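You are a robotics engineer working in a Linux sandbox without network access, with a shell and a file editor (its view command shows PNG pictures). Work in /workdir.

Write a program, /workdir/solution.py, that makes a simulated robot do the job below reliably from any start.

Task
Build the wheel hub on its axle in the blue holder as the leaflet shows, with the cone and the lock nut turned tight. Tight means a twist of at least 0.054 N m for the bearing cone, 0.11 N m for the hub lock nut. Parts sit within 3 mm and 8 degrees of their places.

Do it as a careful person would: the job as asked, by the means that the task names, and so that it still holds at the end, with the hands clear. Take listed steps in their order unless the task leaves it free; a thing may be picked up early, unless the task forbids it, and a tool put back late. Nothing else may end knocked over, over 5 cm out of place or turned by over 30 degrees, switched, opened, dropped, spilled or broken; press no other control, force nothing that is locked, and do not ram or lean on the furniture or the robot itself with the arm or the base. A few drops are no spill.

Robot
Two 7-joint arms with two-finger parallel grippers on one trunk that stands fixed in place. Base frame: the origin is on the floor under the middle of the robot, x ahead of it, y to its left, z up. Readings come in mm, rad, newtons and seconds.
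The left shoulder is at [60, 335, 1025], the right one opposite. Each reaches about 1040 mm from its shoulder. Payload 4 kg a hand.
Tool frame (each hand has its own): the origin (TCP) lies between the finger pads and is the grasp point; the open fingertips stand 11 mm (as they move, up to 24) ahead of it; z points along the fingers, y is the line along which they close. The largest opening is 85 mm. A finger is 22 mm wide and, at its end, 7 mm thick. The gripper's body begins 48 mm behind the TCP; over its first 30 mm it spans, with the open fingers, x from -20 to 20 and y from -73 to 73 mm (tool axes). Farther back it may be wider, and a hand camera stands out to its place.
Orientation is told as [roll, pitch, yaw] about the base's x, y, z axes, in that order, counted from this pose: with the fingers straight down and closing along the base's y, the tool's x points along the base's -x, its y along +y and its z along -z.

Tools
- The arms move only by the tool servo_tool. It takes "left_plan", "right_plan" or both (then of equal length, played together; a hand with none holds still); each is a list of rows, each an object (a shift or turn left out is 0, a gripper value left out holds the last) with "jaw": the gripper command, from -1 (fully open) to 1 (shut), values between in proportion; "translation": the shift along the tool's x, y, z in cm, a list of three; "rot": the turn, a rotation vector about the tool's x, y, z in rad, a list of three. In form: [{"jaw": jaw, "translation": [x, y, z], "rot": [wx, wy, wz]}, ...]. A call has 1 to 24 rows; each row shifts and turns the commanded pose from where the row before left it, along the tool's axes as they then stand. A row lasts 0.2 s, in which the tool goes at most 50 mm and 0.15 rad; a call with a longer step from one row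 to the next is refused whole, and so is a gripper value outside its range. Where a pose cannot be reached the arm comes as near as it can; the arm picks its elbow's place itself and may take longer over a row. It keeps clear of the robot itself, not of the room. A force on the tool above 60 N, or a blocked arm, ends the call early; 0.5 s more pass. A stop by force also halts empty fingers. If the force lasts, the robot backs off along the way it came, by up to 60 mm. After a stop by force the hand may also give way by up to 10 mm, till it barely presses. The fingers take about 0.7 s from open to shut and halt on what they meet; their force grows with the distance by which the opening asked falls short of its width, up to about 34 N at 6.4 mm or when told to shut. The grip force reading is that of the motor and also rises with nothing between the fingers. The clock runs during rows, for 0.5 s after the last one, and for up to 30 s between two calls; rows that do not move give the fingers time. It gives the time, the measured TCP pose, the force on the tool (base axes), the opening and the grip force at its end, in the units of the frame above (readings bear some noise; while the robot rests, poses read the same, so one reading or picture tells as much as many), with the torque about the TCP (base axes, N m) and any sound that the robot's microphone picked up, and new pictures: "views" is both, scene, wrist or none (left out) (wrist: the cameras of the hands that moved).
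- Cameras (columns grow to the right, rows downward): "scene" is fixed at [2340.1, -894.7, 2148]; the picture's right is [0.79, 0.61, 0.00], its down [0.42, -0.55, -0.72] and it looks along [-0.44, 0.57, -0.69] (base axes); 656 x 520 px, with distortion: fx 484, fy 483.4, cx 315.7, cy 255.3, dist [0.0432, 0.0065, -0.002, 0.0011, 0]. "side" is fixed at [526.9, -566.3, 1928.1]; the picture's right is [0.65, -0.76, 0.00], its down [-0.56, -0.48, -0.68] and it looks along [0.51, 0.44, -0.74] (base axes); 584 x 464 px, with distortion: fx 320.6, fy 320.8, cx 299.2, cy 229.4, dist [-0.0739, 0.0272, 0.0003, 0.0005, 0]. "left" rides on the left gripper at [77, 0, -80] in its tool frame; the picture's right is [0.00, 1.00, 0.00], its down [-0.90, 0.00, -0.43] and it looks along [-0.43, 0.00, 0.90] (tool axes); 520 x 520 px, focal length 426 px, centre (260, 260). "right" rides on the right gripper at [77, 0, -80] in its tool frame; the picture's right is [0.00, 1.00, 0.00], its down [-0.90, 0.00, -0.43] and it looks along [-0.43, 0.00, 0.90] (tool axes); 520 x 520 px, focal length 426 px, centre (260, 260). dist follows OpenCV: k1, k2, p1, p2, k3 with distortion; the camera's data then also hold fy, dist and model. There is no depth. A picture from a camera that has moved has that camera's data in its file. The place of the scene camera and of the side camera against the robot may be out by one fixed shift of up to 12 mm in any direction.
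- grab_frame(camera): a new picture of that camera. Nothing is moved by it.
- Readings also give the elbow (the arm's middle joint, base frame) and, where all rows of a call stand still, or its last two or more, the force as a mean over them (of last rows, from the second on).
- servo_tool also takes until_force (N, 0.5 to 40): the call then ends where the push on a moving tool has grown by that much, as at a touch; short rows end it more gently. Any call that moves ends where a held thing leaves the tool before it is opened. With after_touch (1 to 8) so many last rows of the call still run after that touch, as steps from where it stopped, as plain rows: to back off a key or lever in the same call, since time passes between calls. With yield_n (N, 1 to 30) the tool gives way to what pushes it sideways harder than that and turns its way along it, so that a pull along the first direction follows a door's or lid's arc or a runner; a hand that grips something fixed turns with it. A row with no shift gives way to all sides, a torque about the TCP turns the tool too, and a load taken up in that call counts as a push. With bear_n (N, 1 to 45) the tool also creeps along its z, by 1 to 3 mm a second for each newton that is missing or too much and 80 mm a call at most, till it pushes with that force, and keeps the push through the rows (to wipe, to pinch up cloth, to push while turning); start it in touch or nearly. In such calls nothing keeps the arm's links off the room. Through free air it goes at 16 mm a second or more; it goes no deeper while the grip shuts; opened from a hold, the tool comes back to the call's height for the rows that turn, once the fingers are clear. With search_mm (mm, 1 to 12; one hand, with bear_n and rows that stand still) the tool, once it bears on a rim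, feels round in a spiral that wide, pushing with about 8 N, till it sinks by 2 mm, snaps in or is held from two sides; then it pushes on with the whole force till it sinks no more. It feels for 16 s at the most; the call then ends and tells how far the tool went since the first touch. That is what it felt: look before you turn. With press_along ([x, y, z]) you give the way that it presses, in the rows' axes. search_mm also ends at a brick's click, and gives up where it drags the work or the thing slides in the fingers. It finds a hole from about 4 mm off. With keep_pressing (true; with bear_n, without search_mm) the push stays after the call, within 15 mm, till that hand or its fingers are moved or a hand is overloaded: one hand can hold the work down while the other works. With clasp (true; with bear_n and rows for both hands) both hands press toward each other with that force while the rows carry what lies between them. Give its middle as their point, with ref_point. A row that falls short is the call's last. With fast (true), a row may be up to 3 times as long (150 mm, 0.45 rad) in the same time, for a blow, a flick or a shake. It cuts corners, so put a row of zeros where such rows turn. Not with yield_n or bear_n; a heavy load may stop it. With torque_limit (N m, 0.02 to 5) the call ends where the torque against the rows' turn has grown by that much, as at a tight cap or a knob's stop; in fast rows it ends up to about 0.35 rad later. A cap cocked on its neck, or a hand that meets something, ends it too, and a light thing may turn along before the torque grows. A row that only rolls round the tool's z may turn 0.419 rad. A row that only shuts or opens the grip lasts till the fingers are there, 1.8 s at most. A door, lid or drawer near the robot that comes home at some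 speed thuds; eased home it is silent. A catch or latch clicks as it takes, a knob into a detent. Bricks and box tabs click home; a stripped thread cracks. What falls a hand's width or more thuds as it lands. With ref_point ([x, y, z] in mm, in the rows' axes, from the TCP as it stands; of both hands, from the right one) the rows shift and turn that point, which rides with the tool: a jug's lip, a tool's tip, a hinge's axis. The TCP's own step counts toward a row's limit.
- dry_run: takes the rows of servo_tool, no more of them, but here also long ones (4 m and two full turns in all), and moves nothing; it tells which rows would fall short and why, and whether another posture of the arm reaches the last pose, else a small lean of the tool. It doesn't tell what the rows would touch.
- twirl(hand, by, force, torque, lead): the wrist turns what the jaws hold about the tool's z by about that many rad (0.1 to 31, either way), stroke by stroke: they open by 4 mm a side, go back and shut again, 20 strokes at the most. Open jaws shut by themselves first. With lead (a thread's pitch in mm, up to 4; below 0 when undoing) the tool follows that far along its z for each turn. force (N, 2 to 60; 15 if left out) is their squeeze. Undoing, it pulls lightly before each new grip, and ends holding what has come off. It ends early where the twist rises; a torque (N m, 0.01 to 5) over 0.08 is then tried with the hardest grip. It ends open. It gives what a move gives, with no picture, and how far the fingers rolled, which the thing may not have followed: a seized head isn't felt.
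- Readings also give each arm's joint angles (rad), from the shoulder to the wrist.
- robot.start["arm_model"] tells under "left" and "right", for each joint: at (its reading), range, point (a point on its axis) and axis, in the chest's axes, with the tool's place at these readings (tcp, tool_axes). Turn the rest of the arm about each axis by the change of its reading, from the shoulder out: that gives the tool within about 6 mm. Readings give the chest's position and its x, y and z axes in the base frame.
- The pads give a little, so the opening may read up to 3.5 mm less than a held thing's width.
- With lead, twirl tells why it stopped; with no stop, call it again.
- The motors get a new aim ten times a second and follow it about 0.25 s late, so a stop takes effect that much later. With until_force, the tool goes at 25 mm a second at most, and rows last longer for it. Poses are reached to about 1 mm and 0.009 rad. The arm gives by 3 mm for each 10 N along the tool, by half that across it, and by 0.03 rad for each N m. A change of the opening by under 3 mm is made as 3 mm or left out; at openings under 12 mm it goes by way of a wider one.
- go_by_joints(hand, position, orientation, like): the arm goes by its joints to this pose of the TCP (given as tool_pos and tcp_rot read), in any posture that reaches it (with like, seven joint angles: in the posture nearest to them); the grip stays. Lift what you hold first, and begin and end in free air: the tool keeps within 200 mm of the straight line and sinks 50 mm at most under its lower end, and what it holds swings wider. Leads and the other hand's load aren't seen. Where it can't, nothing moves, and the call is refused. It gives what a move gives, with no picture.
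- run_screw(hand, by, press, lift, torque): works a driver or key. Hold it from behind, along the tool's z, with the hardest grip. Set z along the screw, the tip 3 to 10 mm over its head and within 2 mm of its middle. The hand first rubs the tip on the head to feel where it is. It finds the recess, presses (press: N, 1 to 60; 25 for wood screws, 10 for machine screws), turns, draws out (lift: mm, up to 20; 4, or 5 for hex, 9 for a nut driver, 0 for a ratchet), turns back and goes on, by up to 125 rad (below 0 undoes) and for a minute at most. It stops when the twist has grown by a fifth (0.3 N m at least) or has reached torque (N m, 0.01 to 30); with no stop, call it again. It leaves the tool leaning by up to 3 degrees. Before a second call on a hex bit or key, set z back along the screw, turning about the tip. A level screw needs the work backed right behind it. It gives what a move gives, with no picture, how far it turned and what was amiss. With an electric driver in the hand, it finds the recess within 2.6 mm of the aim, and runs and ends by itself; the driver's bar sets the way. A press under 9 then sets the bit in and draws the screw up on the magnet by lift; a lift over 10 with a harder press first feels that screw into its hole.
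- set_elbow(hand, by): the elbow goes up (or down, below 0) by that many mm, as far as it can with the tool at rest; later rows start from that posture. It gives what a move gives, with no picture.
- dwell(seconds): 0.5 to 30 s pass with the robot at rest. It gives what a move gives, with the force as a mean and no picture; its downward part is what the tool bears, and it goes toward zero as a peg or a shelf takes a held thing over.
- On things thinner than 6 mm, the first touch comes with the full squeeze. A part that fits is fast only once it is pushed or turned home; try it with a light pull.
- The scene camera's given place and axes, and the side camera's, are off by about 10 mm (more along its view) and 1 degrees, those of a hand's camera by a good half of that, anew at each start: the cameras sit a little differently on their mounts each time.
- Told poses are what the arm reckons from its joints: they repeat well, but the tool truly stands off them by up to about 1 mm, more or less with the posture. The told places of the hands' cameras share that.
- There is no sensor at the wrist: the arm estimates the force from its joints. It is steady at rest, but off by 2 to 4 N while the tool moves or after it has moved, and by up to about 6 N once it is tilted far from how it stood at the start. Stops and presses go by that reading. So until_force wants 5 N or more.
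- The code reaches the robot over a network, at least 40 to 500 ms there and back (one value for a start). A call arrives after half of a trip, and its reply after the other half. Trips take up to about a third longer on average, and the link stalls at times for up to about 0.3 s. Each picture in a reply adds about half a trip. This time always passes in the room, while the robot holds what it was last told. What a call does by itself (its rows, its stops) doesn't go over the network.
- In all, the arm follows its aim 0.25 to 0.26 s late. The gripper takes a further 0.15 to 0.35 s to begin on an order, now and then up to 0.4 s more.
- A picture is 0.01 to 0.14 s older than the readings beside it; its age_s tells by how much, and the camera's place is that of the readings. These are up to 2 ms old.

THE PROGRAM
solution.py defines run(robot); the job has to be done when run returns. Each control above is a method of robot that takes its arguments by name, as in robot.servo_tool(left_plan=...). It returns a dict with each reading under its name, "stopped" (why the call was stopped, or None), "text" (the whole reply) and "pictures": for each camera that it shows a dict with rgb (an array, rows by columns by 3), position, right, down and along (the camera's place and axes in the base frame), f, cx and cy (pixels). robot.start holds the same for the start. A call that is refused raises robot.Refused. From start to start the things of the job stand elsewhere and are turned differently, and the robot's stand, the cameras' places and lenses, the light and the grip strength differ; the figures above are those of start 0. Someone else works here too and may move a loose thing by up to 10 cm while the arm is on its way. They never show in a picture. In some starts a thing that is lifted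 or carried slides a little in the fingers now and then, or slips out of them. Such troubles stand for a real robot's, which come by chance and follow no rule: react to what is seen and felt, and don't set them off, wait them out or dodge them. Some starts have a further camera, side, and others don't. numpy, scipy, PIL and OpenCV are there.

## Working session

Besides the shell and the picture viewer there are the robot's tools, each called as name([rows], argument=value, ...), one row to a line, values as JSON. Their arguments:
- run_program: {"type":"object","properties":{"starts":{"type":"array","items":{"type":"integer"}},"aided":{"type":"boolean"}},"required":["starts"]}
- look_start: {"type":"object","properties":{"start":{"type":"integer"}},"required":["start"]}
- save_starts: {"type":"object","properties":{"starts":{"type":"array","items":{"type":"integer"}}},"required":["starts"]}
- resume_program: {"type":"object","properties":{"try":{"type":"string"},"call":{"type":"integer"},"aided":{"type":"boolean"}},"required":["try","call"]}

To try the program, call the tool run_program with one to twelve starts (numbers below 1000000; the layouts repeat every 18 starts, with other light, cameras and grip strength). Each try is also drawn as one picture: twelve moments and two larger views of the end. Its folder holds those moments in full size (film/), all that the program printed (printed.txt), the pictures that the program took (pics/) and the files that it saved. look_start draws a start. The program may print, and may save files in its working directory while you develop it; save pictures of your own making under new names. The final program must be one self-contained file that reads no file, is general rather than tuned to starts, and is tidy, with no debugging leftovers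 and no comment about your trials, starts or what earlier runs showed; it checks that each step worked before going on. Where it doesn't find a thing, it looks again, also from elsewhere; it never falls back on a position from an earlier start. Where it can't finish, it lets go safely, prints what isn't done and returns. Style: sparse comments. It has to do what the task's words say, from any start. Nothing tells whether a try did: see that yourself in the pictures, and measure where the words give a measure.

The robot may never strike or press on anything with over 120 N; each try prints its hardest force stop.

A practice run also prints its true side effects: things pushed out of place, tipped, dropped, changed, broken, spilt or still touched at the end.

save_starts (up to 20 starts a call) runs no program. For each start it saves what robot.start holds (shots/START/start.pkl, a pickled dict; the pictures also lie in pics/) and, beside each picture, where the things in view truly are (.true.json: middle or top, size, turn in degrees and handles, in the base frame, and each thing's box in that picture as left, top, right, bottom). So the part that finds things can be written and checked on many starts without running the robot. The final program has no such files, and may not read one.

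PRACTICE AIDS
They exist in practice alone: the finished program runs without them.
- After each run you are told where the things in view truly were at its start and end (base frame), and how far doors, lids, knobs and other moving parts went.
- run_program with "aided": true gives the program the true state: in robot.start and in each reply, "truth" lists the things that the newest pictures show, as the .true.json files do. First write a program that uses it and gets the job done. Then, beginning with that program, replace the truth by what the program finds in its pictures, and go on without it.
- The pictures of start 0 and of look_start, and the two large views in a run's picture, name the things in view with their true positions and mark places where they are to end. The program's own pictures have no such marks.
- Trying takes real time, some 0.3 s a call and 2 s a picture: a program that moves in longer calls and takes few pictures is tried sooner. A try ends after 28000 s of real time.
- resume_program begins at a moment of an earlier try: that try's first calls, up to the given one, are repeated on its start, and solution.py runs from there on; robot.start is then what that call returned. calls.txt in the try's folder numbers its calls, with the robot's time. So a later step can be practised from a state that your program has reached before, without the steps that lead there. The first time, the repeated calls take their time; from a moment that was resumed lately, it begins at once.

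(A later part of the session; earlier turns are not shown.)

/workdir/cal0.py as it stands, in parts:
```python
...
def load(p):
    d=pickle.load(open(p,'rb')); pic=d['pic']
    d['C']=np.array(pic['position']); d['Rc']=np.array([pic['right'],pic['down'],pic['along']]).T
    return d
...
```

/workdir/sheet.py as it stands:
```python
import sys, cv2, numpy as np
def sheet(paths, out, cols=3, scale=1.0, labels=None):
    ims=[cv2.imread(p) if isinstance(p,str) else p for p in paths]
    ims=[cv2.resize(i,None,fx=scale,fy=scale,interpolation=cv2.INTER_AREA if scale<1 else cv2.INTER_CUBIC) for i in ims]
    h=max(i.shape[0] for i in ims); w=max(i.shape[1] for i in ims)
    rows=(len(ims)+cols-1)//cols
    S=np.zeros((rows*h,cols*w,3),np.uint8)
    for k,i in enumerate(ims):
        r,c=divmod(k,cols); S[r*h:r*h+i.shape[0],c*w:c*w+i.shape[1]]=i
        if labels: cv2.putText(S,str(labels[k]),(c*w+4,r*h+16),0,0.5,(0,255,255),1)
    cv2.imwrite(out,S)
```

run_program(starts=[0,1,2,3,4,5,6,7,8], aided=true)

```text
start 0: the program ran to its end; ended at 30 s after 27 calls; force stops 0; side effects: none; picture: runs/020_start0/film.png
truly, at the start (base frame, mm): hub axle middle [568.0, 239.0, 833.0], turned -70.0 degrees; dust ring middle [590.0, -45.0, 770.0], turned -99.0 degrees; ball cage middle [639.0, -52.0, 771.0], turned -99.0 degrees; hub shell middle [781.0, 88.0, 783.0], turned 153.0 degrees; ball cage middle [632.0, -102.0, 771.0], turned -99.0 degrees; dust ring middle [582.0, -94.0, 770.0], turned -99.0 degrees; brass spacer middle [575.0, -144.0, 770.0], turned -99.0 degrees; bearing cone middle [711.0, -57.0, 771.0], turned -50.0 degrees; hub lock nut middle [624.0, -151.0, 772.0], turned -99.0 degrees; axle block middle [568.0, 239.0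, 764.0], turned -70.0 degrees; hub parts board middle [632.0, -102.0, 762.0], turned -99.0 degrees
truly, at the end (base frame, mm): hub axle middle [568.0, 239.0, 833.0], turned -70.0 degrees; dust ring middle [590.0, -45.0, 770.0], turned -99.0 degrees; ball cage middle [639.0, -52.0, 771.0], turned -99.0 degrees; hub shell middle [781.0, 88.0, 783.0], turned 153.0 degrees; ball cage middle [632.0, -102.0, 771.0], turned -99.0 degrees; dust ring middle [582.0, -94.0, 770.0], turned -99.0 degrees; brass spacer middle [575.0, -144.0, 770.0], turned -99.0 degrees; bearing cone middle [711.0, -57.0, 771.0], turned -50.0 degrees; hub lock nut middle [624.0, -151.0, 772.0], turned -99.0 degrees; axle block middle [568.0, 239.0, 764.0], turned -70.0 degrees; hub parts board middle [632.0, -102.0, 762.0], turned -99.0 degrees
holder [662.84  85.56] 90.10972964763641
[ 0.15  0.12 -0.6 ] 2.128
[0.05 0.02 0.  ] 1.087
[-0.15 -0.58  0.2 ] 0.038
0.101
0.054
0.024

start 1: the program ran to its end; ended at 41 s after 27 calls; force stops 0; side effects: none; picture: runs/020_start1/film.png
truly, at the start (base frame, mm): hub axle middle [299.0, 519.0, 833.0], turned -38.0 degrees; dust ring middle [589.0, 417.0, 770.0], turned -59.0 degrees; ball cage middle [632.0, 442.0, 771.0], turned -59.0 degrees; hub shell middle [490.0, 611.0, 783.0], turned -67.0 degrees; ball cage middle [658.0, 400.0, 771.0], turned -59.0 degrees; dust ring middle [615.0, 374.0, 770.0], turned -59.0 degrees; brass spacer middle [641.0, 331.0, 770.0], turned -59.0 degrees; bearing cone middle [369.0, 566.0, 761.0], turned -23.0 degrees; hub lock nut middle [684.0, 357.0, 772.0], turned -59.0 degrees; axle block middle [299.0, 519.0, 764.0], turned -38.0 degrees; hub parts board middle [658.0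, 400.0, 762.0], turned -59.0 degrees
truly, at the end (base frame, mm): hub axle middle [299.0, 519.0, 833.0], turned -38.0 degrees; dust ring middle [589.0, 417.0, 770.0], turned -59.0 degrees; ball cage middle [632.0, 442.0, 771.0], turned -59.0 degrees; hub shell middle [490.0, 611.0, 783.0], turned -67.0 degrees; ball cage middle [658.0, 400.0, 771.0], turned -59.0 degrees; dust ring middle [615.0, 374.0, 770.0], turned -59.0 degrees; bearing cone middle [369.0, 566.0, 761.0], turned -23.0 degrees; axle block middle [299.0, 519.0, 764.0], turned -38.0 degrees; hub parts board middle [658.0, 400.0, 762.0], turned -59.0 degrees
holder [449.22 487.41] 135.2895050048828
[-0.22 -0.11  0.5 ] -2.058
[-0.32 -0.31  0.  ] -1.012
[0.38 0.19 0.6 ] 0.042
-0.07
0.03
-0.003

start 2: the program ran to its end; ended at 30 s after 27 calls; force stops 0; side effects: none; picture: runs/020_start2/film.png
truly, at the start (base frame, mm): hub axle middle [598.0, 262.0, 833.0], turned -124.0 degrees; dust ring middle [633.0, -34.0, 770.0], turned -88.0 degrees; ball cage middle [683.0, -33.0, 771.0], turned -88.0 degrees; hub shell middle [769.0, 193.0, 783.0], turned 165.0 degrees; ball cage middle [684.0, -83.0, 771.0], turned -88.0 degrees; dust ring middle [634.0, -84.0, 770.0], turned -88.0 degrees; brass spacer middle [636.0, -134.0, 770.0], turned -88.0 degrees; bearing cone middle [681.0, 254.0, 761.0], turned 157.0 degrees; hub lock nut middle [686.0, -133.0, 772.0], turned -88.0 degrees; axle block middle [598.0, 262.0, 764.0], turned -124.0 degrees; hand brush middle [750.0, -300.0, 789.0], turned 5.0 degrees; hub parts board middle [684.0, -83.0, 762.0], turned -88.0 degrees
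truly, at the end (base frame, mm): hub axle middle [598.0, 262.0, 833.0], turned -124.0 degrees; dust ring middle [633.0, -34.0, 770.0], turned -88.0 degrees; ball cage middle [683.0, -33.0, 771.0], turned -88.0 degrees; hub shell middle [769.0, 193.0, 783.0], turned 165.0 degrees; ball cage middle [684.0, -83.0, 771.0], turned -88.0 degrees; dust ring middle [634.0, -84.0, 770.0], turned -88.0 degrees; brass spacer middle [636.0, -134.0, 770.0], turned -88.0 degrees; bearing cone middle [681.0, 254.0, 761.0], turned 157.0 degrees; hub lock nut middle [686.0, -133.0, 772.0], turned -88.0 degrees; axle block middle [598.0, 262.0, 764.0], turned -124.0 degrees; hub parts board middle [684.0, -83.0, 762.0], turned -88.0 degrees
holder [667.87 129.3 ] 90.80042564868927
[-0.01 -0.27  0.2 ] 2.08
[ 0.19 -0.17  0.  ] 1.038
[ 0.09 -0.07 -0.3 ] -0.003
0.017
-0.023
-0.054

start 3: the program ran to its end; ended at 28 s after 27 calls; force stops 0; side effects: none; picture: runs/020_start3/film.png
truly, at the start (base frame, mm): hub axle middle [586.0, 219.0, 833.0], turned -96.0 degrees; dust ring middle [618.0, -77.0, 770.0], turned -102.0 degrees; ball cage middle [667.0, -88.0, 771.0], turned -102.0 degrees; hub shell middle [563.0, 127.0, 783.0], turned 154.0 degrees; ball cage middle [656.0, -137.0, 771.0], turned -102.0 degrees; dust ring middle [607.0, -126.0, 770.0], turned -102.0 degrees; brass spacer middle [597.0, -175.0, 770.0], turned -102.0 degrees; bearing cone middle [560.0, 26.0, 761.0], turned 83.0 degrees; hub lock nut middle [646.0, -186.0, 772.0], turned -102.0 degrees; axle block middle [586.0, 219.0, 764.0], turned -96.0 degrees; hub parts board middle [656.0, -137.0, 762.0], turned -102.0 degrees; leaflet middle [688.0, 522.0, 883.0], turned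 -77.0 degrees; hand brush middle [750.0, -350.0, 789.0], turned 5.0 degrees
truly, at the end (base frame, mm): hub axle middle [586.0, 219.0, 833.0], turned -96.0 degrees; dust ring middle [618.0, -77.0, 770.0], turned -102.0 degrees; ball cage middle [667.0, -88.0, 771.0], turned -102.0 degrees; hub shell middle [563.0, 127.0, 783.0], turned 154.0 degrees; ball cage middle [656.0, -137.0, 771.0], turned -102.0 degrees; dust ring middle [607.0, -126.0, 770.0], turned -102.0 degrees; brass spacer middle [597.0, -175.0, 770.0], turned -102.0 degrees; bearing cone middle [560.0, 26.0, 761.0], turned 83.0 degrees; hub lock nut middle [646.0, -186.0, 772.0], turned -102.0 degrees; axle block middle [586.0, 219.0, 764.0], turned -96.0 degrees; hub parts board middle [656.0, -137.0, 762.0], turned -102.0 degrees
holder [670.26  83.4 ] 89.98352813720703
[ 0.15 -0.5   0.  ] 2.086
[ 0.35 -0.2  -0.2 ] 1.047
[0.15 0.1  0.1 ] 0.01
0.024
-0.01
-0.033

start 4: the program ran to its end; ended at 45 s after 27 calls; force stops 0; side effects: none; picture: runs/020_start4/film.png
truly, at the start (base frame, mm): hub axle middle [646.0, 279.0, 833.0], turned -125.0 degrees; dust ring middle [589.0, -28.0, 770.0], turned -78.0 degrees; ball cage middle [638.0, -18.0, 771.0], turned -78.0 degrees; hub shell middle [560.0, 166.0, 783.0], turned -10.0 degrees; ball cage middle [648.0, -67.0, 771.0], turned -78.0 degrees; dust ring middle [599.0, -77.0, 770.0], turned -78.0 degrees; brass spacer middle [610.0, -126.0, 770.0], turned -78.0 degrees; bearing cone middle [591.0, 82.0, 761.0], turned -148.0 degrees; hub lock nut middle [658.0, -116.0, 772.0], turned -78.0 degrees; axle block middle [646.0, 279.0, 764.0], turned -125.0 degrees; hub parts board middle [648.0, -67.0, 762.0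], turned -78.0 degrees
truly, at the end (base frame, mm): hub axle middle [646.0, 279.0, 833.0], turned -125.0 degrees; dust ring middle [589.0, -28.0, 770.0], turned -78.0 degrees; ball cage middle [638.0, -18.0, 771.0], turned -78.0 degrees; hub shell middle [560.0, 166.0, 783.0], turned -10.0 degrees; ball cage middle [648.0, -67.0, 771.0], turned -78.0 degrees; dust ring middle [599.0, -77.0, 770.0], turned -78.0 degrees; bearing cone middle [591.0, 82.0, 761.0], turned -148.0 degrees; hub lock nut middle [658.0, -116.0, 772.0], turned -78.0 degrees; axle block middle [646.0, 279.0, 764.0], turned -125.0 degrees; hub parts board middle [648.0, -67.0, 762.0], turned -78.0 degrees
holder [674.75 133.53] 89.94622802734375
[-0.06 -0.23  0.1 ] 2.07
[-0.16  0.07  0.5 ] 1.026
[ 0.04 -0.13  0.3 ] -0.014
0.003
-0.04
-0.061

start 5: the program ran to its end; ended at 41 s after 27 calls; force stops 0; side effects: none; picture: runs/020_start5/film.png
truly, at the start (base frame, mm): hub axle middle [700.0, 214.0, 833.0], turned -112.0 degrees; dust ring middle [676.0, -70.0, 770.0], turned -70.0 degrees; ball cage middle [723.0, -53.0, 771.0], turned -70.0 degrees; hub shell middle [566.0, 130.0, 783.0], turned 164.0 degrees; ball cage middle [740.0, -100.0, 771.0], turned -70.0 degrees; dust ring middle [692.0, -117.0, 770.0], turned -70.0 degrees; brass spacer middle [709.0, -164.0, 770.0], turned -70.0 degrees; bearing cone middle [698.0, 79.0, 771.0], turned 30.0 degrees; hub lock nut middle [756.0, -148.0, 772.0], turned -70.0 degrees
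truly, at the end (base frame, mm): hub axle middle [700.0, 214.0, 833.0], turned -112.0 degrees; dust ring middle [676.0, -70.0, 770.0], turned -70.0 degrees; ball cage middle [723.0, -53.0, 771.0], turned -70.0 degrees; hub shell middle [566.0, 130.0, 783.0], turned 164.0 degrees; dust ring middle [692.0, -117.0, 770.0], turned -70.0 degrees; brass spacer middle [709.0, -164.0, 770.0], turned -70.0 degrees; bearing cone middle [698.0, 79.0, 771.0], turned 30.0 degrees; axle block middle [700.0, 214.0, 764.0], turned -112.0 degrees; hub parts board middle [740.0, -100.0, 762.0], turned -70.0 degrees
holder [666.53  84.42] 89.90690612792969
[-0.08  0.02  0.1 ] 2.114
[ 0.52 -0.48  0.9 ] 1.072
[-0.08 -0.08  0.2 ] 0.028
0.061
0.033
0.005

start 6: the program ran to its end; ended at 36 s after 27 calls; force stops 0; side effects: none; picture: runs/020_start6/film.png
truly, at the start (base frame, mm): hub axle middle [572.0, 273.0, 833.0], turned -75.0 degrees; dust ring middle [660.0, -66.0, 770.0], turned -112.0 degrees; ball cage middle [706.0, -84.0, 771.0], turned -112.0 degrees; hub shell middle [724.0, 241.0, 783.0], turned -16.0 degrees; ball cage middle [688.0, -131.0, 771.0], turned -112.0 degrees; dust ring middle [642.0, -112.0, 770.0], turned -112.0 degrees; brass spacer middle [623.0, -159.0, 770.0], turned -112.0 degrees; bearing cone middle [573.0, 146.0, 761.0], turned -121.0 degrees; hub lock nut middle [670.0, -177.0, 772.0], turned -112.0 degrees; axle block middle [572.0, 273.0, 764.0], turned -75.0 degrees; hub parts board middle [688.0, -131.0, 762.0], turned -112.0 degrees
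truly, at the end (base frame, mm): hub axle middle [572.0, 273.0, 833.0], turned -75.0 degrees; dust ring middle [660.0, -66.0, 770.0], turned -112.0 degrees; ball cage middle [706.0, -84.0, 771.0], turned -112.0 degrees; hub shell middle [724.0, 241.0, 783.0], turned -16.0 degrees; ball cage middle [688.0, -131.0, 771.0], turned -112.0 degrees; dust ring middle [642.0, -112.0, 770.0], turned -112.0 degrees; brass spacer middle [623.0, -159.0, 770.0], turned -112.0 degrees; bearing cone middle [573.0, 146.0, 761.0], turned -121.0 degrees; hub parts board middle [688.0, -131.0, 762.0], turned -112.0 degrees; axle block middle [572.0, 273.0, 764.0], turned -75.0 degrees
holder [672.02  79.42] 90.03450721502304
[ 0.31 -0.14  0.3 ] 2.131
[ 0.61  0.06 -0.1 ] 1.086
[-0.39 -0.14  0.  ] 0.045
0.103
0.061
0.026

start 7: the program ran to its end; ended at 45 s after 27 calls; force stops 0; side effects: none; picture: runs/020_start7/film.png
truly, at the start (base frame, mm): hub axle middle [367.0, 426.0, 833.0], turned -33.0 degrees; dust ring middle [532.0, 274.0, 770.0], turned -45.0 degrees; ball cage middle [568.0, 309.0, 771.0], turned -45.0 degrees; hub shell middle [522.0, 578.0, 783.0], turned 141.0 degrees; dust ring middle [567.0, 238.0, 770.0], turned -45.0 degrees; bearing cone middle [639.0, 490.0, 761.0], turned -99.0 degrees; axle block middle [367.0, 426.0, 764.0], turned -33.0 degrees; leaflet middle [298.0, 761.0, 883.0], turned -46.0 degrees; hub parts board middle [603.0, 273.0, 762.0], turned -45.0 degrees
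truly, at the end (base frame, mm): hub axle middle [367.0, 426.0, 833.0], turned -33.0 degrees; dust ring middle [532.0, 274.0, 770.0], turned -45.0 degrees; ball cage middle [568.0, 309.0, 771.0], turned -45.0 degrees; hub shell middle [522.0, 578.0, 783.0], turned 141.0 degrees; bearing cone middle [639.0, 490.0, 761.0], turned -99.0 degrees; axle block middle [367.0, 426.0, 764.0], turned -33.0 degrees; hub parts board middle [603.0, 273.0, 762.0], turned -45.0 degrees; leaflet middle [298.0, 761.0, 883.0], turned -46.0 degrees
holder [476.83 452.85] 133.97446823120117
[ 0.07 -0.25  0.4 ] -2.166
[-0.63  0.45  0.1 ] -1.115
[-0.43  0.45  0.  ] -0.082
0.077
0.044
-0.157

start 8: the program ran to its end; ended at 35 s after 27 calls; force stops 0; side effects: none; picture: runs/020_start8/film.png
truly, at the start (base frame, mm): hub axle middle [604.0, 246.0, 833.0], turned -67.0 degrees; dust ring middle [670.0, -48.0, 770.0], turned -121.0 degrees; ball cage middle [712.0, -74.0, 771.0], turned -121.0 degrees; hub shell middle [777.0, 120.0, 783.0], turned -164.0 degrees; ball cage middle [686.0, -116.0, 771.0], turned -121.0 degrees; dust ring middle [644.0, -90.0, 770.0], turned -121.0 degrees; brass spacer middle [618.0, -133.0, 770.0], turned -121.0 degrees; bearing cone middle [696.0, -193.0, 771.0], turned -153.0 degrees; hub lock nut middle [660.0, -159.0, 772.0], turned -121.0 degrees; axle block middle [604.0, 246.0, 764.0], turned -67.0 degrees; hub parts board middle [686.0, -116.0, 762.0], turned -121.0 degrees; hand brush middle [750.0, -350.0, 789.0], turned 5.0 degrees
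truly, at the end (base frame, mm): hub axle middle [604.0, 246.0, 833.0], turned -67.0 degrees; dust ring middle [670.0, -48.0, 770.0], turned -121.0 degrees; ball cage middle [712.0, -74.0, 771.0], turned -121.0 degrees; hub shell middle [777.0, 120.0, 783.0], turned -164.0 degrees; dust ring middle [644.0, -90.0, 770.0], turned -121.0 degrees; brass spacer middle [618.0, -133.0, 770.0], turned -121.0 degrees; bearing cone middle [696.0, -193.0, 771.0], turned -153.0 degrees; hub lock nut middle [660.0, -159.0, 772.0], turned -121.0 degrees; axle block middle [604.0, 246.0, 764.0], turned -67.0 degrees; hub parts board middle [686.0, -116.0, 762.0], turned -121.0 degrees
holder [663.62  81.07] 90.17431335151196
[-0.27 -0.06 -0.2 ] 2.005
[-0.27  0.34  0.2 ] 0.972
[-0.27  0.24 -0.6 ] -0.068
-0.127
-0.169
-0.155
```

run_program(starts=[9,10,11,12,13,14,15,16,17], aided=true)

```text
start 9: the program ran to its end; ended at 37 s after 27 calls; force stops 0; side effects: none; picture: runs/021_start9/film.png
truly, at the start (base frame, mm): hub axle middle [587.0, 189.0, 833.0], turned -70.0 degrees; dust ring middle [721.0, -53.0, 770.0], turned -106.0 degrees; ball cage middle [769.0, -66.0, 771.0], turned -106.0 degrees; hub shell middle [558.0, 79.0, 783.0], turned 18.0 degrees; ball cage middle [755.0, -114.0, 771.0], turned -106.0 degrees; dust ring middle [707.0, -101.0, 770.0], turned -106.0 degrees; brass spacer middle [693.0, -149.0, 770.0], turned -106.0 degrees; bearing cone middle [577.0, -31.0, 761.0], turned -155.0 degrees; hub lock nut middle [741.0, -163.0, 772.0], turned -106.0 degrees; axle block middle [587.0, 189.0, 764.0], turned -70.0 degrees
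truly, at the end (base frame, mm): hub axle middle [587.0, 189.0, 833.0], turned -70.0 degrees; dust ring middle [721.0, -53.0, 770.0], turned -106.0 degrees; ball cage middle [769.0, -66.0, 771.0], turned -106.0 degrees; hub shell middle [558.0, 79.0, 783.0], turned 18.0 degrees; dust ring middle [707.0, -101.0, 770.0], turned -106.0 degrees; bearing cone middle [577.0, -31.0, 761.0], turned -155.0 degrees; axle block middle [587.0, 189.0, 764.0], turned -70.0 degrees; hub parts board middle [755.0, -114.0, 762.0], turned -106.0 degrees
holder [661.86  74.44] 88.8302001953125
[-0.39 -0.15  0.3 ] 2.122
[-0.19  0.15  0.3 ] 1.08
[ 0.01 -0.15  0.1 ] 0.038
0.094
0.044
0.009

start 10: the program ran to its end; ended at 27 s after 27 calls; force stops 0; side effects: none; picture: runs/021_start10/film.png
truly, at the start (base frame, mm): hub axle middle [644.0, 255.0, 833.0], turned -79.0 degrees; dust ring middle [676.0, -72.0, 770.0], turned -72.0 degrees; ball cage middle [724.0, -56.0, 771.0], turned -72.0 degrees; hub shell middle [565.0, 7.0, 783.0], turned 16.0 degrees; ball cage middle [740.0, -103.0, 771.0], turned -72.0 degrees; dust ring middle [692.0, -119.0, 770.0], turned -72.0 degrees; brass spacer middle [708.0, -166.0, 770.0], turned -72.0 degrees; bearing cone middle [604.0, -83.0, 761.0], turned 109.0 degrees; hub lock nut middle [755.0, -151.0, 772.0], turned -72.0 degrees; axle block middle [644.0, 255.0, 764.0], turned -79.0 degrees; leaflet middle [680.0, 551.0, 883.0], turned -73.0 degrees
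truly, at the end (base frame, mm): hub axle middle [644.0, 255.0, 833.0], turned -79.0 degrees; dust ring middle [676.0, -72.0, 770.0], turned -72.0 degrees; ball cage middle [724.0, -56.0, 771.0], turned -72.0 degrees; hub shell middle [565.0, 7.0, 783.0], turned 16.0 degrees; ball cage middle [740.0, -103.0, 771.0], turned -72.0 degrees; dust ring middle [692.0, -119.0, 770.0], turned -72.0 degrees; bearing cone middle [604.0, -83.0, 761.0], turned 109.0 degrees; axle block middle [644.0, 255.0, 764.0], turned -79.0 degrees; hub parts board middle [740.0, -103.0, 762.0], turned -72.0 degrees
holder [666.34  81.44] 90.34319880604744
[-0.37 -0.26  0.  ] 2.1
[-0.07  0.34 -0.1 ] 1.063
[ 0.03  0.24 -0.6 ] 0.021
0.049
0.002
-0.023

start 11: the program ran to its end; ended at 32 s after 27 calls; force stops 0; side effects: none; picture: runs/021_start11/film.png
truly, at the start (base frame, mm): hub axle middle [579.0, 256.0, 833.0], turned -111.0 degrees; dust ring middle [652.0, -71.0, 770.0], turned -97.0 degrees; ball cage middle [702.0, -77.0, 771.0], turned -97.0 degrees; hub shell middle [796.0, 141.0, 783.0], turned -31.0 degrees; ball cage middle [696.0, -127.0, 771.0], turned -97.0 degrees; dust ring middle [646.0, -121.0, 770.0], turned -97.0 degrees; brass spacer middle [640.0, -171.0, 770.0], turned -97.0 degrees; bearing cone middle [588.0, 35.0, 761.0], turned 14.0 degrees; hub lock nut middle [690.0, -177.0, 772.0], turned -97.0 degrees; hub parts board middle [696.0, -127.0, 762.0], turned -97.0 degrees; hand brush middle [750.0, -350.0, 789.0], turned 5.0 degrees; axle block middle [579.0, 256.0, 764.0], turned -111.0 degrees
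truly, at the end (base frame, mm): hub axle middle [579.0, 256.0, 833.0], turned -111.0 degrees; dust ring middle [652.0, -71.0, 770.0], turned -97.0 degrees; ball cage middle [702.0, -77.0, 771.0], turned -97.0 degrees; hub shell middle [796.0, 141.0, 783.0], turned -31.0 degrees; ball cage middle [696.0, -127.0, 771.0], turned -97.0 degrees; dust ring middle [646.0, -121.0, 770.0], turned -97.0 degrees; brass spacer middle [640.0, -171.0, 770.0], turned -97.0 degrees; bearing cone middle [588.0, 35.0, 761.0], turned 14.0 degrees; axle block middle [579.0, 256.0, 764.0], turned -111.0 degrees; hub parts board middle [696.0, -127.0, 762.0], turned -97.0 degrees
holder [671.48  76.17] 89.9006576538086
[ 0.15  0.38 -0.8 ] 2.107
[ 0.25  0.58 -0.6 ] 1.063
[ 0.15  0.28 -0.6 ] 0.021
0.047
0.009
-0.002

start 12: the program ran to its end; ended at 43 s after 27 calls; force stops 0; side effects: none; picture: runs/021_start12/film.png
truly, at the start (base frame, mm): hub axle middle [583.0, 278.0, 833.0], turned -93.0 degrees; dust ring middle [573.0, -74.0, 770.0], turned -89.0 degrees; ball cage middle [623.0, -73.0, 771.0], turned -89.0 degrees; hub shell middle [814.0, -62.0, 783.0], turned -94.0 degrees; ball cage middle [623.0, -123.0, 771.0], turned -89.0 degrees; dust ring middle [573.0, -124.0, 770.0], turned -89.0 degrees; brass spacer middle [574.0, -174.0, 770.0], turned -89.0 degrees; bearing cone middle [773.0, 30.0, 761.0], turned 170.0 degrees; hub lock nut middle [624.0, -173.0, 772.0], turned -89.0 degrees; axle block middle [583.0, 278.0, 764.0], turned -93.0 degrees; hub parts board middle [623.0, -123.0, 762.0], turned -89.0 degrees; hand brush middle [750.0, -350.0, 789.0], turned 5.0 degrees; leaflet middle [743.0, 461.0, 883.0], turned -87.0 degrees
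truly, at the end (base frame, mm): hub axle middle [583.0, 278.0, 833.0], turned -93.0 degrees; dust ring middle [573.0, -74.0, 770.0], turned -89.0 degrees; hub shell middle [814.0, -62.0, 783.0], turned -94.0 degrees; dust ring middle [573.0, -124.0, 770.0], turned -89.0 degrees; brass spacer middle [574.0, -174.0, 770.0], turned -89.0 degrees; bearing cone middle [773.0, 30.0, 761.0], turned 170.0 degrees; hub lock nut middle [624.0, -173.0, 772.0], turned -89.0 degrees; axle block middle [583.0, 278.0, 764.0], turned -93.0 degrees; hub parts board middle [623.0, -123.0, 762.0], turned -89.0 degrees; leaflet middle [743.0, 461.0, 883.0], turned -87.0 degrees
holder [660.11  87.96] 90.03858936578035
[ 0.03 -0.09 -0.1 ] 2.077
[ 0.13 -0.19  0.  ] 1.038
[ 0.33 -0.19 -0.4 ] -0.002
0.023
-0.024
-0.051

start 13: the program ran to its end; ended at 33 s after 27 calls; force stops 0; side effects: none; picture: runs/021_start13/film.png
truly, at the start (base frame, mm): hub axle middle [306.0, 482.0, 833.0], turned -45.0 degrees; dust ring middle [586.0, 333.0, 770.0], turned -23.0 degrees; ball cage middle [606.0, 379.0, 771.0], turned -23.0 degrees; hub shell middle [477.0, 564.0, 783.0], turned 105.0 degrees; ball cage middle [652.0, 359.0, 771.0], turned -23.0 degrees; dust ring middle [633.0, 313.0, 770.0], turned -23.0 degrees; brass spacer middle [679.0, 294.0, 770.0], turned -23.0 degrees; bearing cone middle [451.0, 363.0, 761.0], turned -57.0 degrees; hub lock nut middle [698.0, 340.0, 772.0], turned -23.0 degrees; axle block middle [306.0, 482.0, 764.0], turned -45.0 degrees; leaflet middle [283.0, 810.0, 883.0], turned -41.0 degrees
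truly, at the end (base frame, mm): hub axle middle [306.0, 482.0, 833.0], turned -45.0 degrees; dust ring middle [586.0, 333.0, 770.0], turned -23.0 degrees; ball cage middle [606.0, 379.0, 771.0], turned -23.0 degrees; hub shell middle [477.0, 564.0, 783.0], turned 105.0 degrees; dust ring middle [633.0, 313.0, 770.0], turned -23.0 degrees; bearing cone middle [451.0, 363.0, 761.0], turned -57.0 degrees; axle block middle [306.0, 482.0, 764.0], turned -45.0 degrees; hub parts board middle [652.0, 359.0, 762.0], turned -23.0 degrees; leaflet middle [283.0, 810.0, 883.0], turned -41.0 degrees
holder [471.59 459.74] 134.31121826171875
[ 0.01 -0.24 -0.2 ] -2.231
[ 0.01  0.16 -0.2 ] -1.196
[0.31 0.36 0.3 ] -0.169
0.171
0.08
-0.229

start 14: the program ran to its end; ended at 35 s after 27 calls; force stops 0; side effects: none; picture: runs/021_start14/film.png
truly, at the start (base frame, mm): hub axle middle [338.0, 460.0, 833.0], turned -31.0 degrees; dust ring middle [492.0, 359.0, 770.0], turned -69.0 degrees; ball cage middle [538.0, 376.0, 771.0], turned -69.0 degrees; hub shell middle [551.0, 601.0, 783.0], turned 5.0 degrees; ball cage middle [556.0, 330.0, 771.0], turned -69.0 degrees; dust ring middle [509.0, 312.0, 770.0], turned -69.0 degrees; brass spacer middle [527.0, 265.0, 770.0], turned -69.0 degrees; bearing cone middle [458.0, 455.0, 771.0], turned -171.0 degrees; hub lock nut middle [574.0, 283.0, 772.0], turned -69.0 degrees; axle block middle [338.0, 460.0, 764.0], turned -31.0 degrees; hub parts board middle [556.0, 330.0, 762.0], turned -69.0 degrees
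truly, at the end (base frame, mm): hub axle middle [338.0, 460.0, 833.0], turned -31.0 degrees; dust ring middle [492.0, 359.0, 770.0], turned -69.0 degrees; ball cage middle [538.0, 376.0, 771.0], turned -69.0 degrees; hub shell middle [551.0, 601.0, 783.0], turned 5.0 degrees; ball cage middle [556.0, 330.0, 771.0], turned -69.0 degrees; dust ring middle [509.0, 312.0, 770.0], turned -69.0 degrees; brass spacer middle [527.0, 265.0, 770.0], turned -69.0 degrees; bearing cone middle [458.0, 455.0, 771.0], turned -171.0 degrees; hub lock nut middle [574.0, 283.0, 772.0], turned -69.0 degrees; axle block middle [338.0, 460.0, 764.0], turned -31.0 degrees; hub parts board middle [556.0, 330.0, 762.0], turned -69.0 degrees
holder [451.54 483.22] 134.38191986083984
[-0.14 -0.12  0.1 ] -2.049
[-0.44 -0.32  0.4 ] -1.009
[-0.24  0.08  0.2 ] 0.042
-0.072
0.023
0.009

start 15: the program ran to its end; ended at 37 s after 27 calls; force stops 0; side effects: none; picture: runs/021_start15/film.png
truly, at the start (base frame, mm): hub axle middle [313.0, 515.0, 833.0], turned -47.0 degrees; dust ring middle [521.0, 319.0, 770.0], turned -44.0 degrees; ball cage middle [555.0, 355.0, 771.0], turned -44.0 degrees; hub shell middle [174.0, 562.0, 783.0], turned -6.0 degrees; ball cage middle [591.0, 320.0, 771.0], turned -44.0 degrees; dust ring middle [556.0, 284.0, 770.0], turned -44.0 degrees; brass spacer middle [592.0, 249.0, 770.0], turned -44.0 degrees; bearing cone middle [685.0, 487.0, 761.0], turned 64.0 degrees; hub lock nut middle [627.0, 285.0, 772.0], turned -44.0 degrees; axle block middle [313.0, 515.0, 764.0], turned -47.0 degrees; hub parts board middle [591.0, 320.0, 762.0], turned -44.0 degrees
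truly, at the end (base frame, mm): hub axle middle [313.0, 515.0, 833.0], turned -47.0 degrees; dust ring middle [521.0, 319.0, 770.0], turned -44.0 degrees; ball cage middle [555.0, 355.0, 771.0], turned -44.0 degrees; hub shell middle [174.0, 562.0, 783.0], turned -6.0 degrees; ball cage middle [591.0, 320.0, 771.0], turned -44.0 degrees; dust ring middle [556.0, 284.0, 770.0], turned -44.0 degrees; brass spacer middle [592.0, 249.0, 770.0], turned -44.0 degrees; bearing cone middle [685.0, 487.0, 761.0], turned 64.0 degrees; hub lock nut middle [627.0, 285.0, 772.0], turned -44.0 degrees; axle block middle [313.0, 515.0, 764.0], turned -47.0 degrees; hub parts board middle [591.0, 320.0, 762.0], turned -44.0 degrees
holder [445.96 497.03] 135.5369987487793
[-0.06 -0.13  0.2 ] -2.133
[ 0.04 -0.33  0.1 ] -1.077
[ 0.04 -0.03  0.4 ] -0.023
0.012
0.047
-0.073

start 16: the program ran to its end; ended at 31 s after 27 calls; force stops 0; side effects: none; picture: runs/021_start16/film.png
truly, at the start (base frame, mm): hub axle middle [602.0, 225.0, 833.0], turned -88.0 degrees; dust ring middle [621.0, -77.0, 770.0], turned -75.0 degrees; ball cage middle [670.0, -64.0, 771.0], turned -75.0 degrees; hub shell middle [725.0, 154.0, 783.0], turned -62.0 degrees; ball cage middle [682.0, -112.0, 771.0], turned -75.0 degrees; dust ring middle [634.0, -125.0, 770.0], turned -75.0 degrees; brass spacer middle [647.0, -174.0, 770.0], turned -75.0 degrees; bearing cone middle [771.0, -168.0, 771.0], turned 139.0 degrees; hub lock nut middle [695.0, -161.0, 772.0], turned -75.0 degrees; axle block middle [602.0, 225.0, 764.0], turned -88.0 degrees; hub parts board middle [682.0, -112.0, 762.0], turned -75.0 degrees; hand brush middle [750.0, -350.0, 789.0], turned 5.0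 degrees
truly, at the end (base frame, mm): hub axle middle [602.0, 225.0, 833.0], turned -88.0 degrees; dust ring middle [621.0, -77.0, 770.0], turned -75.0 degrees; ball cage middle [670.0, -64.0, 771.0], turned -75.0 degrees; hub shell middle [725.0, 154.0, 783.0], turned -62.0 degrees; dust ring middle [634.0, -125.0, 770.0], turned -75.0 degrees; brass spacer middle [647.0, -174.0, 770.0], turned -75.0 degrees; bearing cone middle [771.0, -168.0, 771.0], turned 139.0 degrees; axle block middle [602.0, 225.0, 764.0], turned -88.0 degrees; hub parts board middle [682.0, -112.0, 762.0], turned -75.0 degrees
holder [674.29  83.92] 89.96421813964844
[-0.35 -0.3  -0.2 ] 2.026
[ 0.45 -0.2   0.  ] 0.99
[ 0.55 -0.1  -0.2 ] -0.052
-0.084
-0.133
-0.124

start 17: the program ran to its end; ended at 34 s after 27 calls; force stops 0; side effects: none; picture: runs/021_start17/film.png
truly, at the start (base frame, mm): hub axle middle [568.0, 137.0, 833.0], turned -115.0 degrees; dust ring middle [562.0, -55.0, 770.0], turned -91.0 degrees; ball cage middle [612.0, -56.0, 771.0], turned -91.0 degrees; hub shell middle [784.0, 45.0, 783.0], turned 37.0 degrees; ball cage middle [611.0, -106.0, 771.0], turned -91.0 degrees; dust ring middle [561.0, -105.0, 770.0], turned -91.0 degrees; brass spacer middle [560.0, -155.0, 770.0], turned -91.0 degrees; bearing cone middle [762.0, -112.0, 761.0], turned -131.0 degrees; hub lock nut middle [610.0, -156.0, 772.0], turned -91.0 degrees; hub parts board middle [611.0, -106.0, 762.0], turned -91.0 degrees; axle block middle [568.0, 137.0, 764.0], turned -115.0 degrees; hand brush middle [750.0, -350.0, 789.0], turned 5.0 degrees
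truly, at the end (base frame, mm): hub axle middle [568.0, 137.0, 833.0], turned -115.0 degrees; dust ring middle [562.0, -55.0, 770.0], turned -91.0 degrees; ball cage middle [612.0, -56.0, 771.0], turned -91.0 degrees; hub shell middle [784.0, 45.0, 783.0], turned 37.0 degrees; dust ring middle [561.0, -105.0, 770.0], turned -91.0 degrees; bearing cone middle [762.0, -112.0, 761.0], turned -131.0 degrees; hub lock nut middle [610.0, -156.0, 772.0], turned -91.0 degrees; axle block middle [568.0, 137.0, 764.0], turned -115.0 degrees; hub parts board middle [611.0, -106.0, 762.0], turned -91.0 degrees; leaflet middle [756.0, 439.0, 883.0], turned -91.0 degrees
holder [671.08  71.02] 89.80104064941406
[0.12 0.01 0.  ] 2.079
[ 0.42  0.11 -0.5 ] 1.042
[ 0.22  0.31 -0.5 ] -0.002
0.012
-0.024
-0.042
```

```bash
cd /workdir && mkdir -p data && for s in $(seq 0 17); do d=$(ls -d runs/02[01]_start$s); ln -sfn ../$d data/$s; done; ls data/0/; python3 -c "
from off import *
sheet([f'data/{s}/s5.png' for s in (0,1,2,4,5,7,8,12,15)],'v/a.png',cols=3,labels=(0,1,2,4,5,7,8,12,15))
sheet([f'data/12/{n}.png' for n in 's0 s1 s2 s3 s4 s5 s6 h0 h1'.split()],'v/b.png',cols=3)
print(json.load(open(glob.glob('shots/0/pics/*scene.true.json')[0])))
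"
```

```text
calls.txt
film
film.png
h0.pkl
h0.png
h1.pkl
h1.png
pics
printed.txt
s0.pkl
s0.png
s1.pkl
s1.png
s2.pkl
s2.png
s3.pkl
s3.png
s4.pkl
s4.png
s5.pkl
s5.png
s6.pkl
s6.png
solution.py
truth.pkl
{'time_s': 0.0, 'things': [{'name': 'hub axle', 'centre': [568.0, 239.0, 833.0], 'size': [21.0, 21.0, 146.0], 'yaw': -70.0, 'tilt': 0, 'foot_top_z': [760.0, 906.0], 'box': [164, 152, 172, 177]}, {'name': 'dust ring', 'centre': [590.0, -45.0, 770.0], 'size': [32.0, 32.0, 5.0], 'yaw': -99.0, 'tilt': 0, 'foot_top_z': [768.0, 773.0], 'box': [121, 204, 128, 210]}, {'name': 'ball cage', 'centre': [639.0, -52.0, 771.0], 'size': [28.0, 28.0, 7.0], 'yaw': -99.0, 'tilt': 0, 'foot_top_z': [768.0, 775.0]}, {'name': 'hub shell', 'centre': [781.0, 88.0, 783.0], 'size': [56.0, 56.0, 66.0], 'yaw': 153.0, 'tilt': 0, 'foot_top_z': [750.0, 816.0], 'box': [167, 198, 182, 215]}, {'name': 'ball cage', 'centre': [632.0, -102.0, 771.0], 'size': [28.0, 28.0, 7.0], 'yaw': -99.0, 'tilt': 0, 'foot_top_z': [768.0, 775.0]}, {'name': 'dust ring', 'centre': [582.0, -94.0, 770.0], 'size': [32.0, 32.0, 5.0], 'yaw': -99.0, 'tilt': 0, 'foot_top_z': [768.0, 773.0], 'box': [110, 209, 118, 215]}, {'name': 'brass spacer', 'centre': [575.0, -144.0, 770.0], 'size': [18.0, 18.0, 5.0], 'yaw': -99.0, 'tilt': 0, 'foot_top_z': [768.0, 773.0]}, {'name': 'bearing cone', 'centre': [711.0, -57.0, 771.0], 'size': [21.0, 21.0, 22.0], 'yaw': -50.0, 'tilt': 0, 'foot_top_z': [760.0, 782.0], 'box': [136, 216, 142, 221]}, {'name': 'hub lock nut', 'centre': [624.0, -151.0, 772.0], 'size': [17.0, 20.0, 8.0], 'yaw': -99.0, 'tilt': 0, 'foot_top_z': [768.0, 776.0]}, {'name': 'axle block', 'centre': [568.0, 239.0, 764.0], 'size': [70.0, 70.0, 28.0], 'yaw': -70.0, 'tilt': 0, 'foot_top_z': [750.0, 777.0], 'box': [161, 174, 181, 185]},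 {'name': 'hub parts board', 'centre': [632.0, -102.0, 762.0], 'size': [160.0, 160.0, 24.0], 'yaw': -99.0, 'tilt': 0, 'foot_top_z': [750.0, 774.0], 'box': [95, 203, 146, 237]}]}
```

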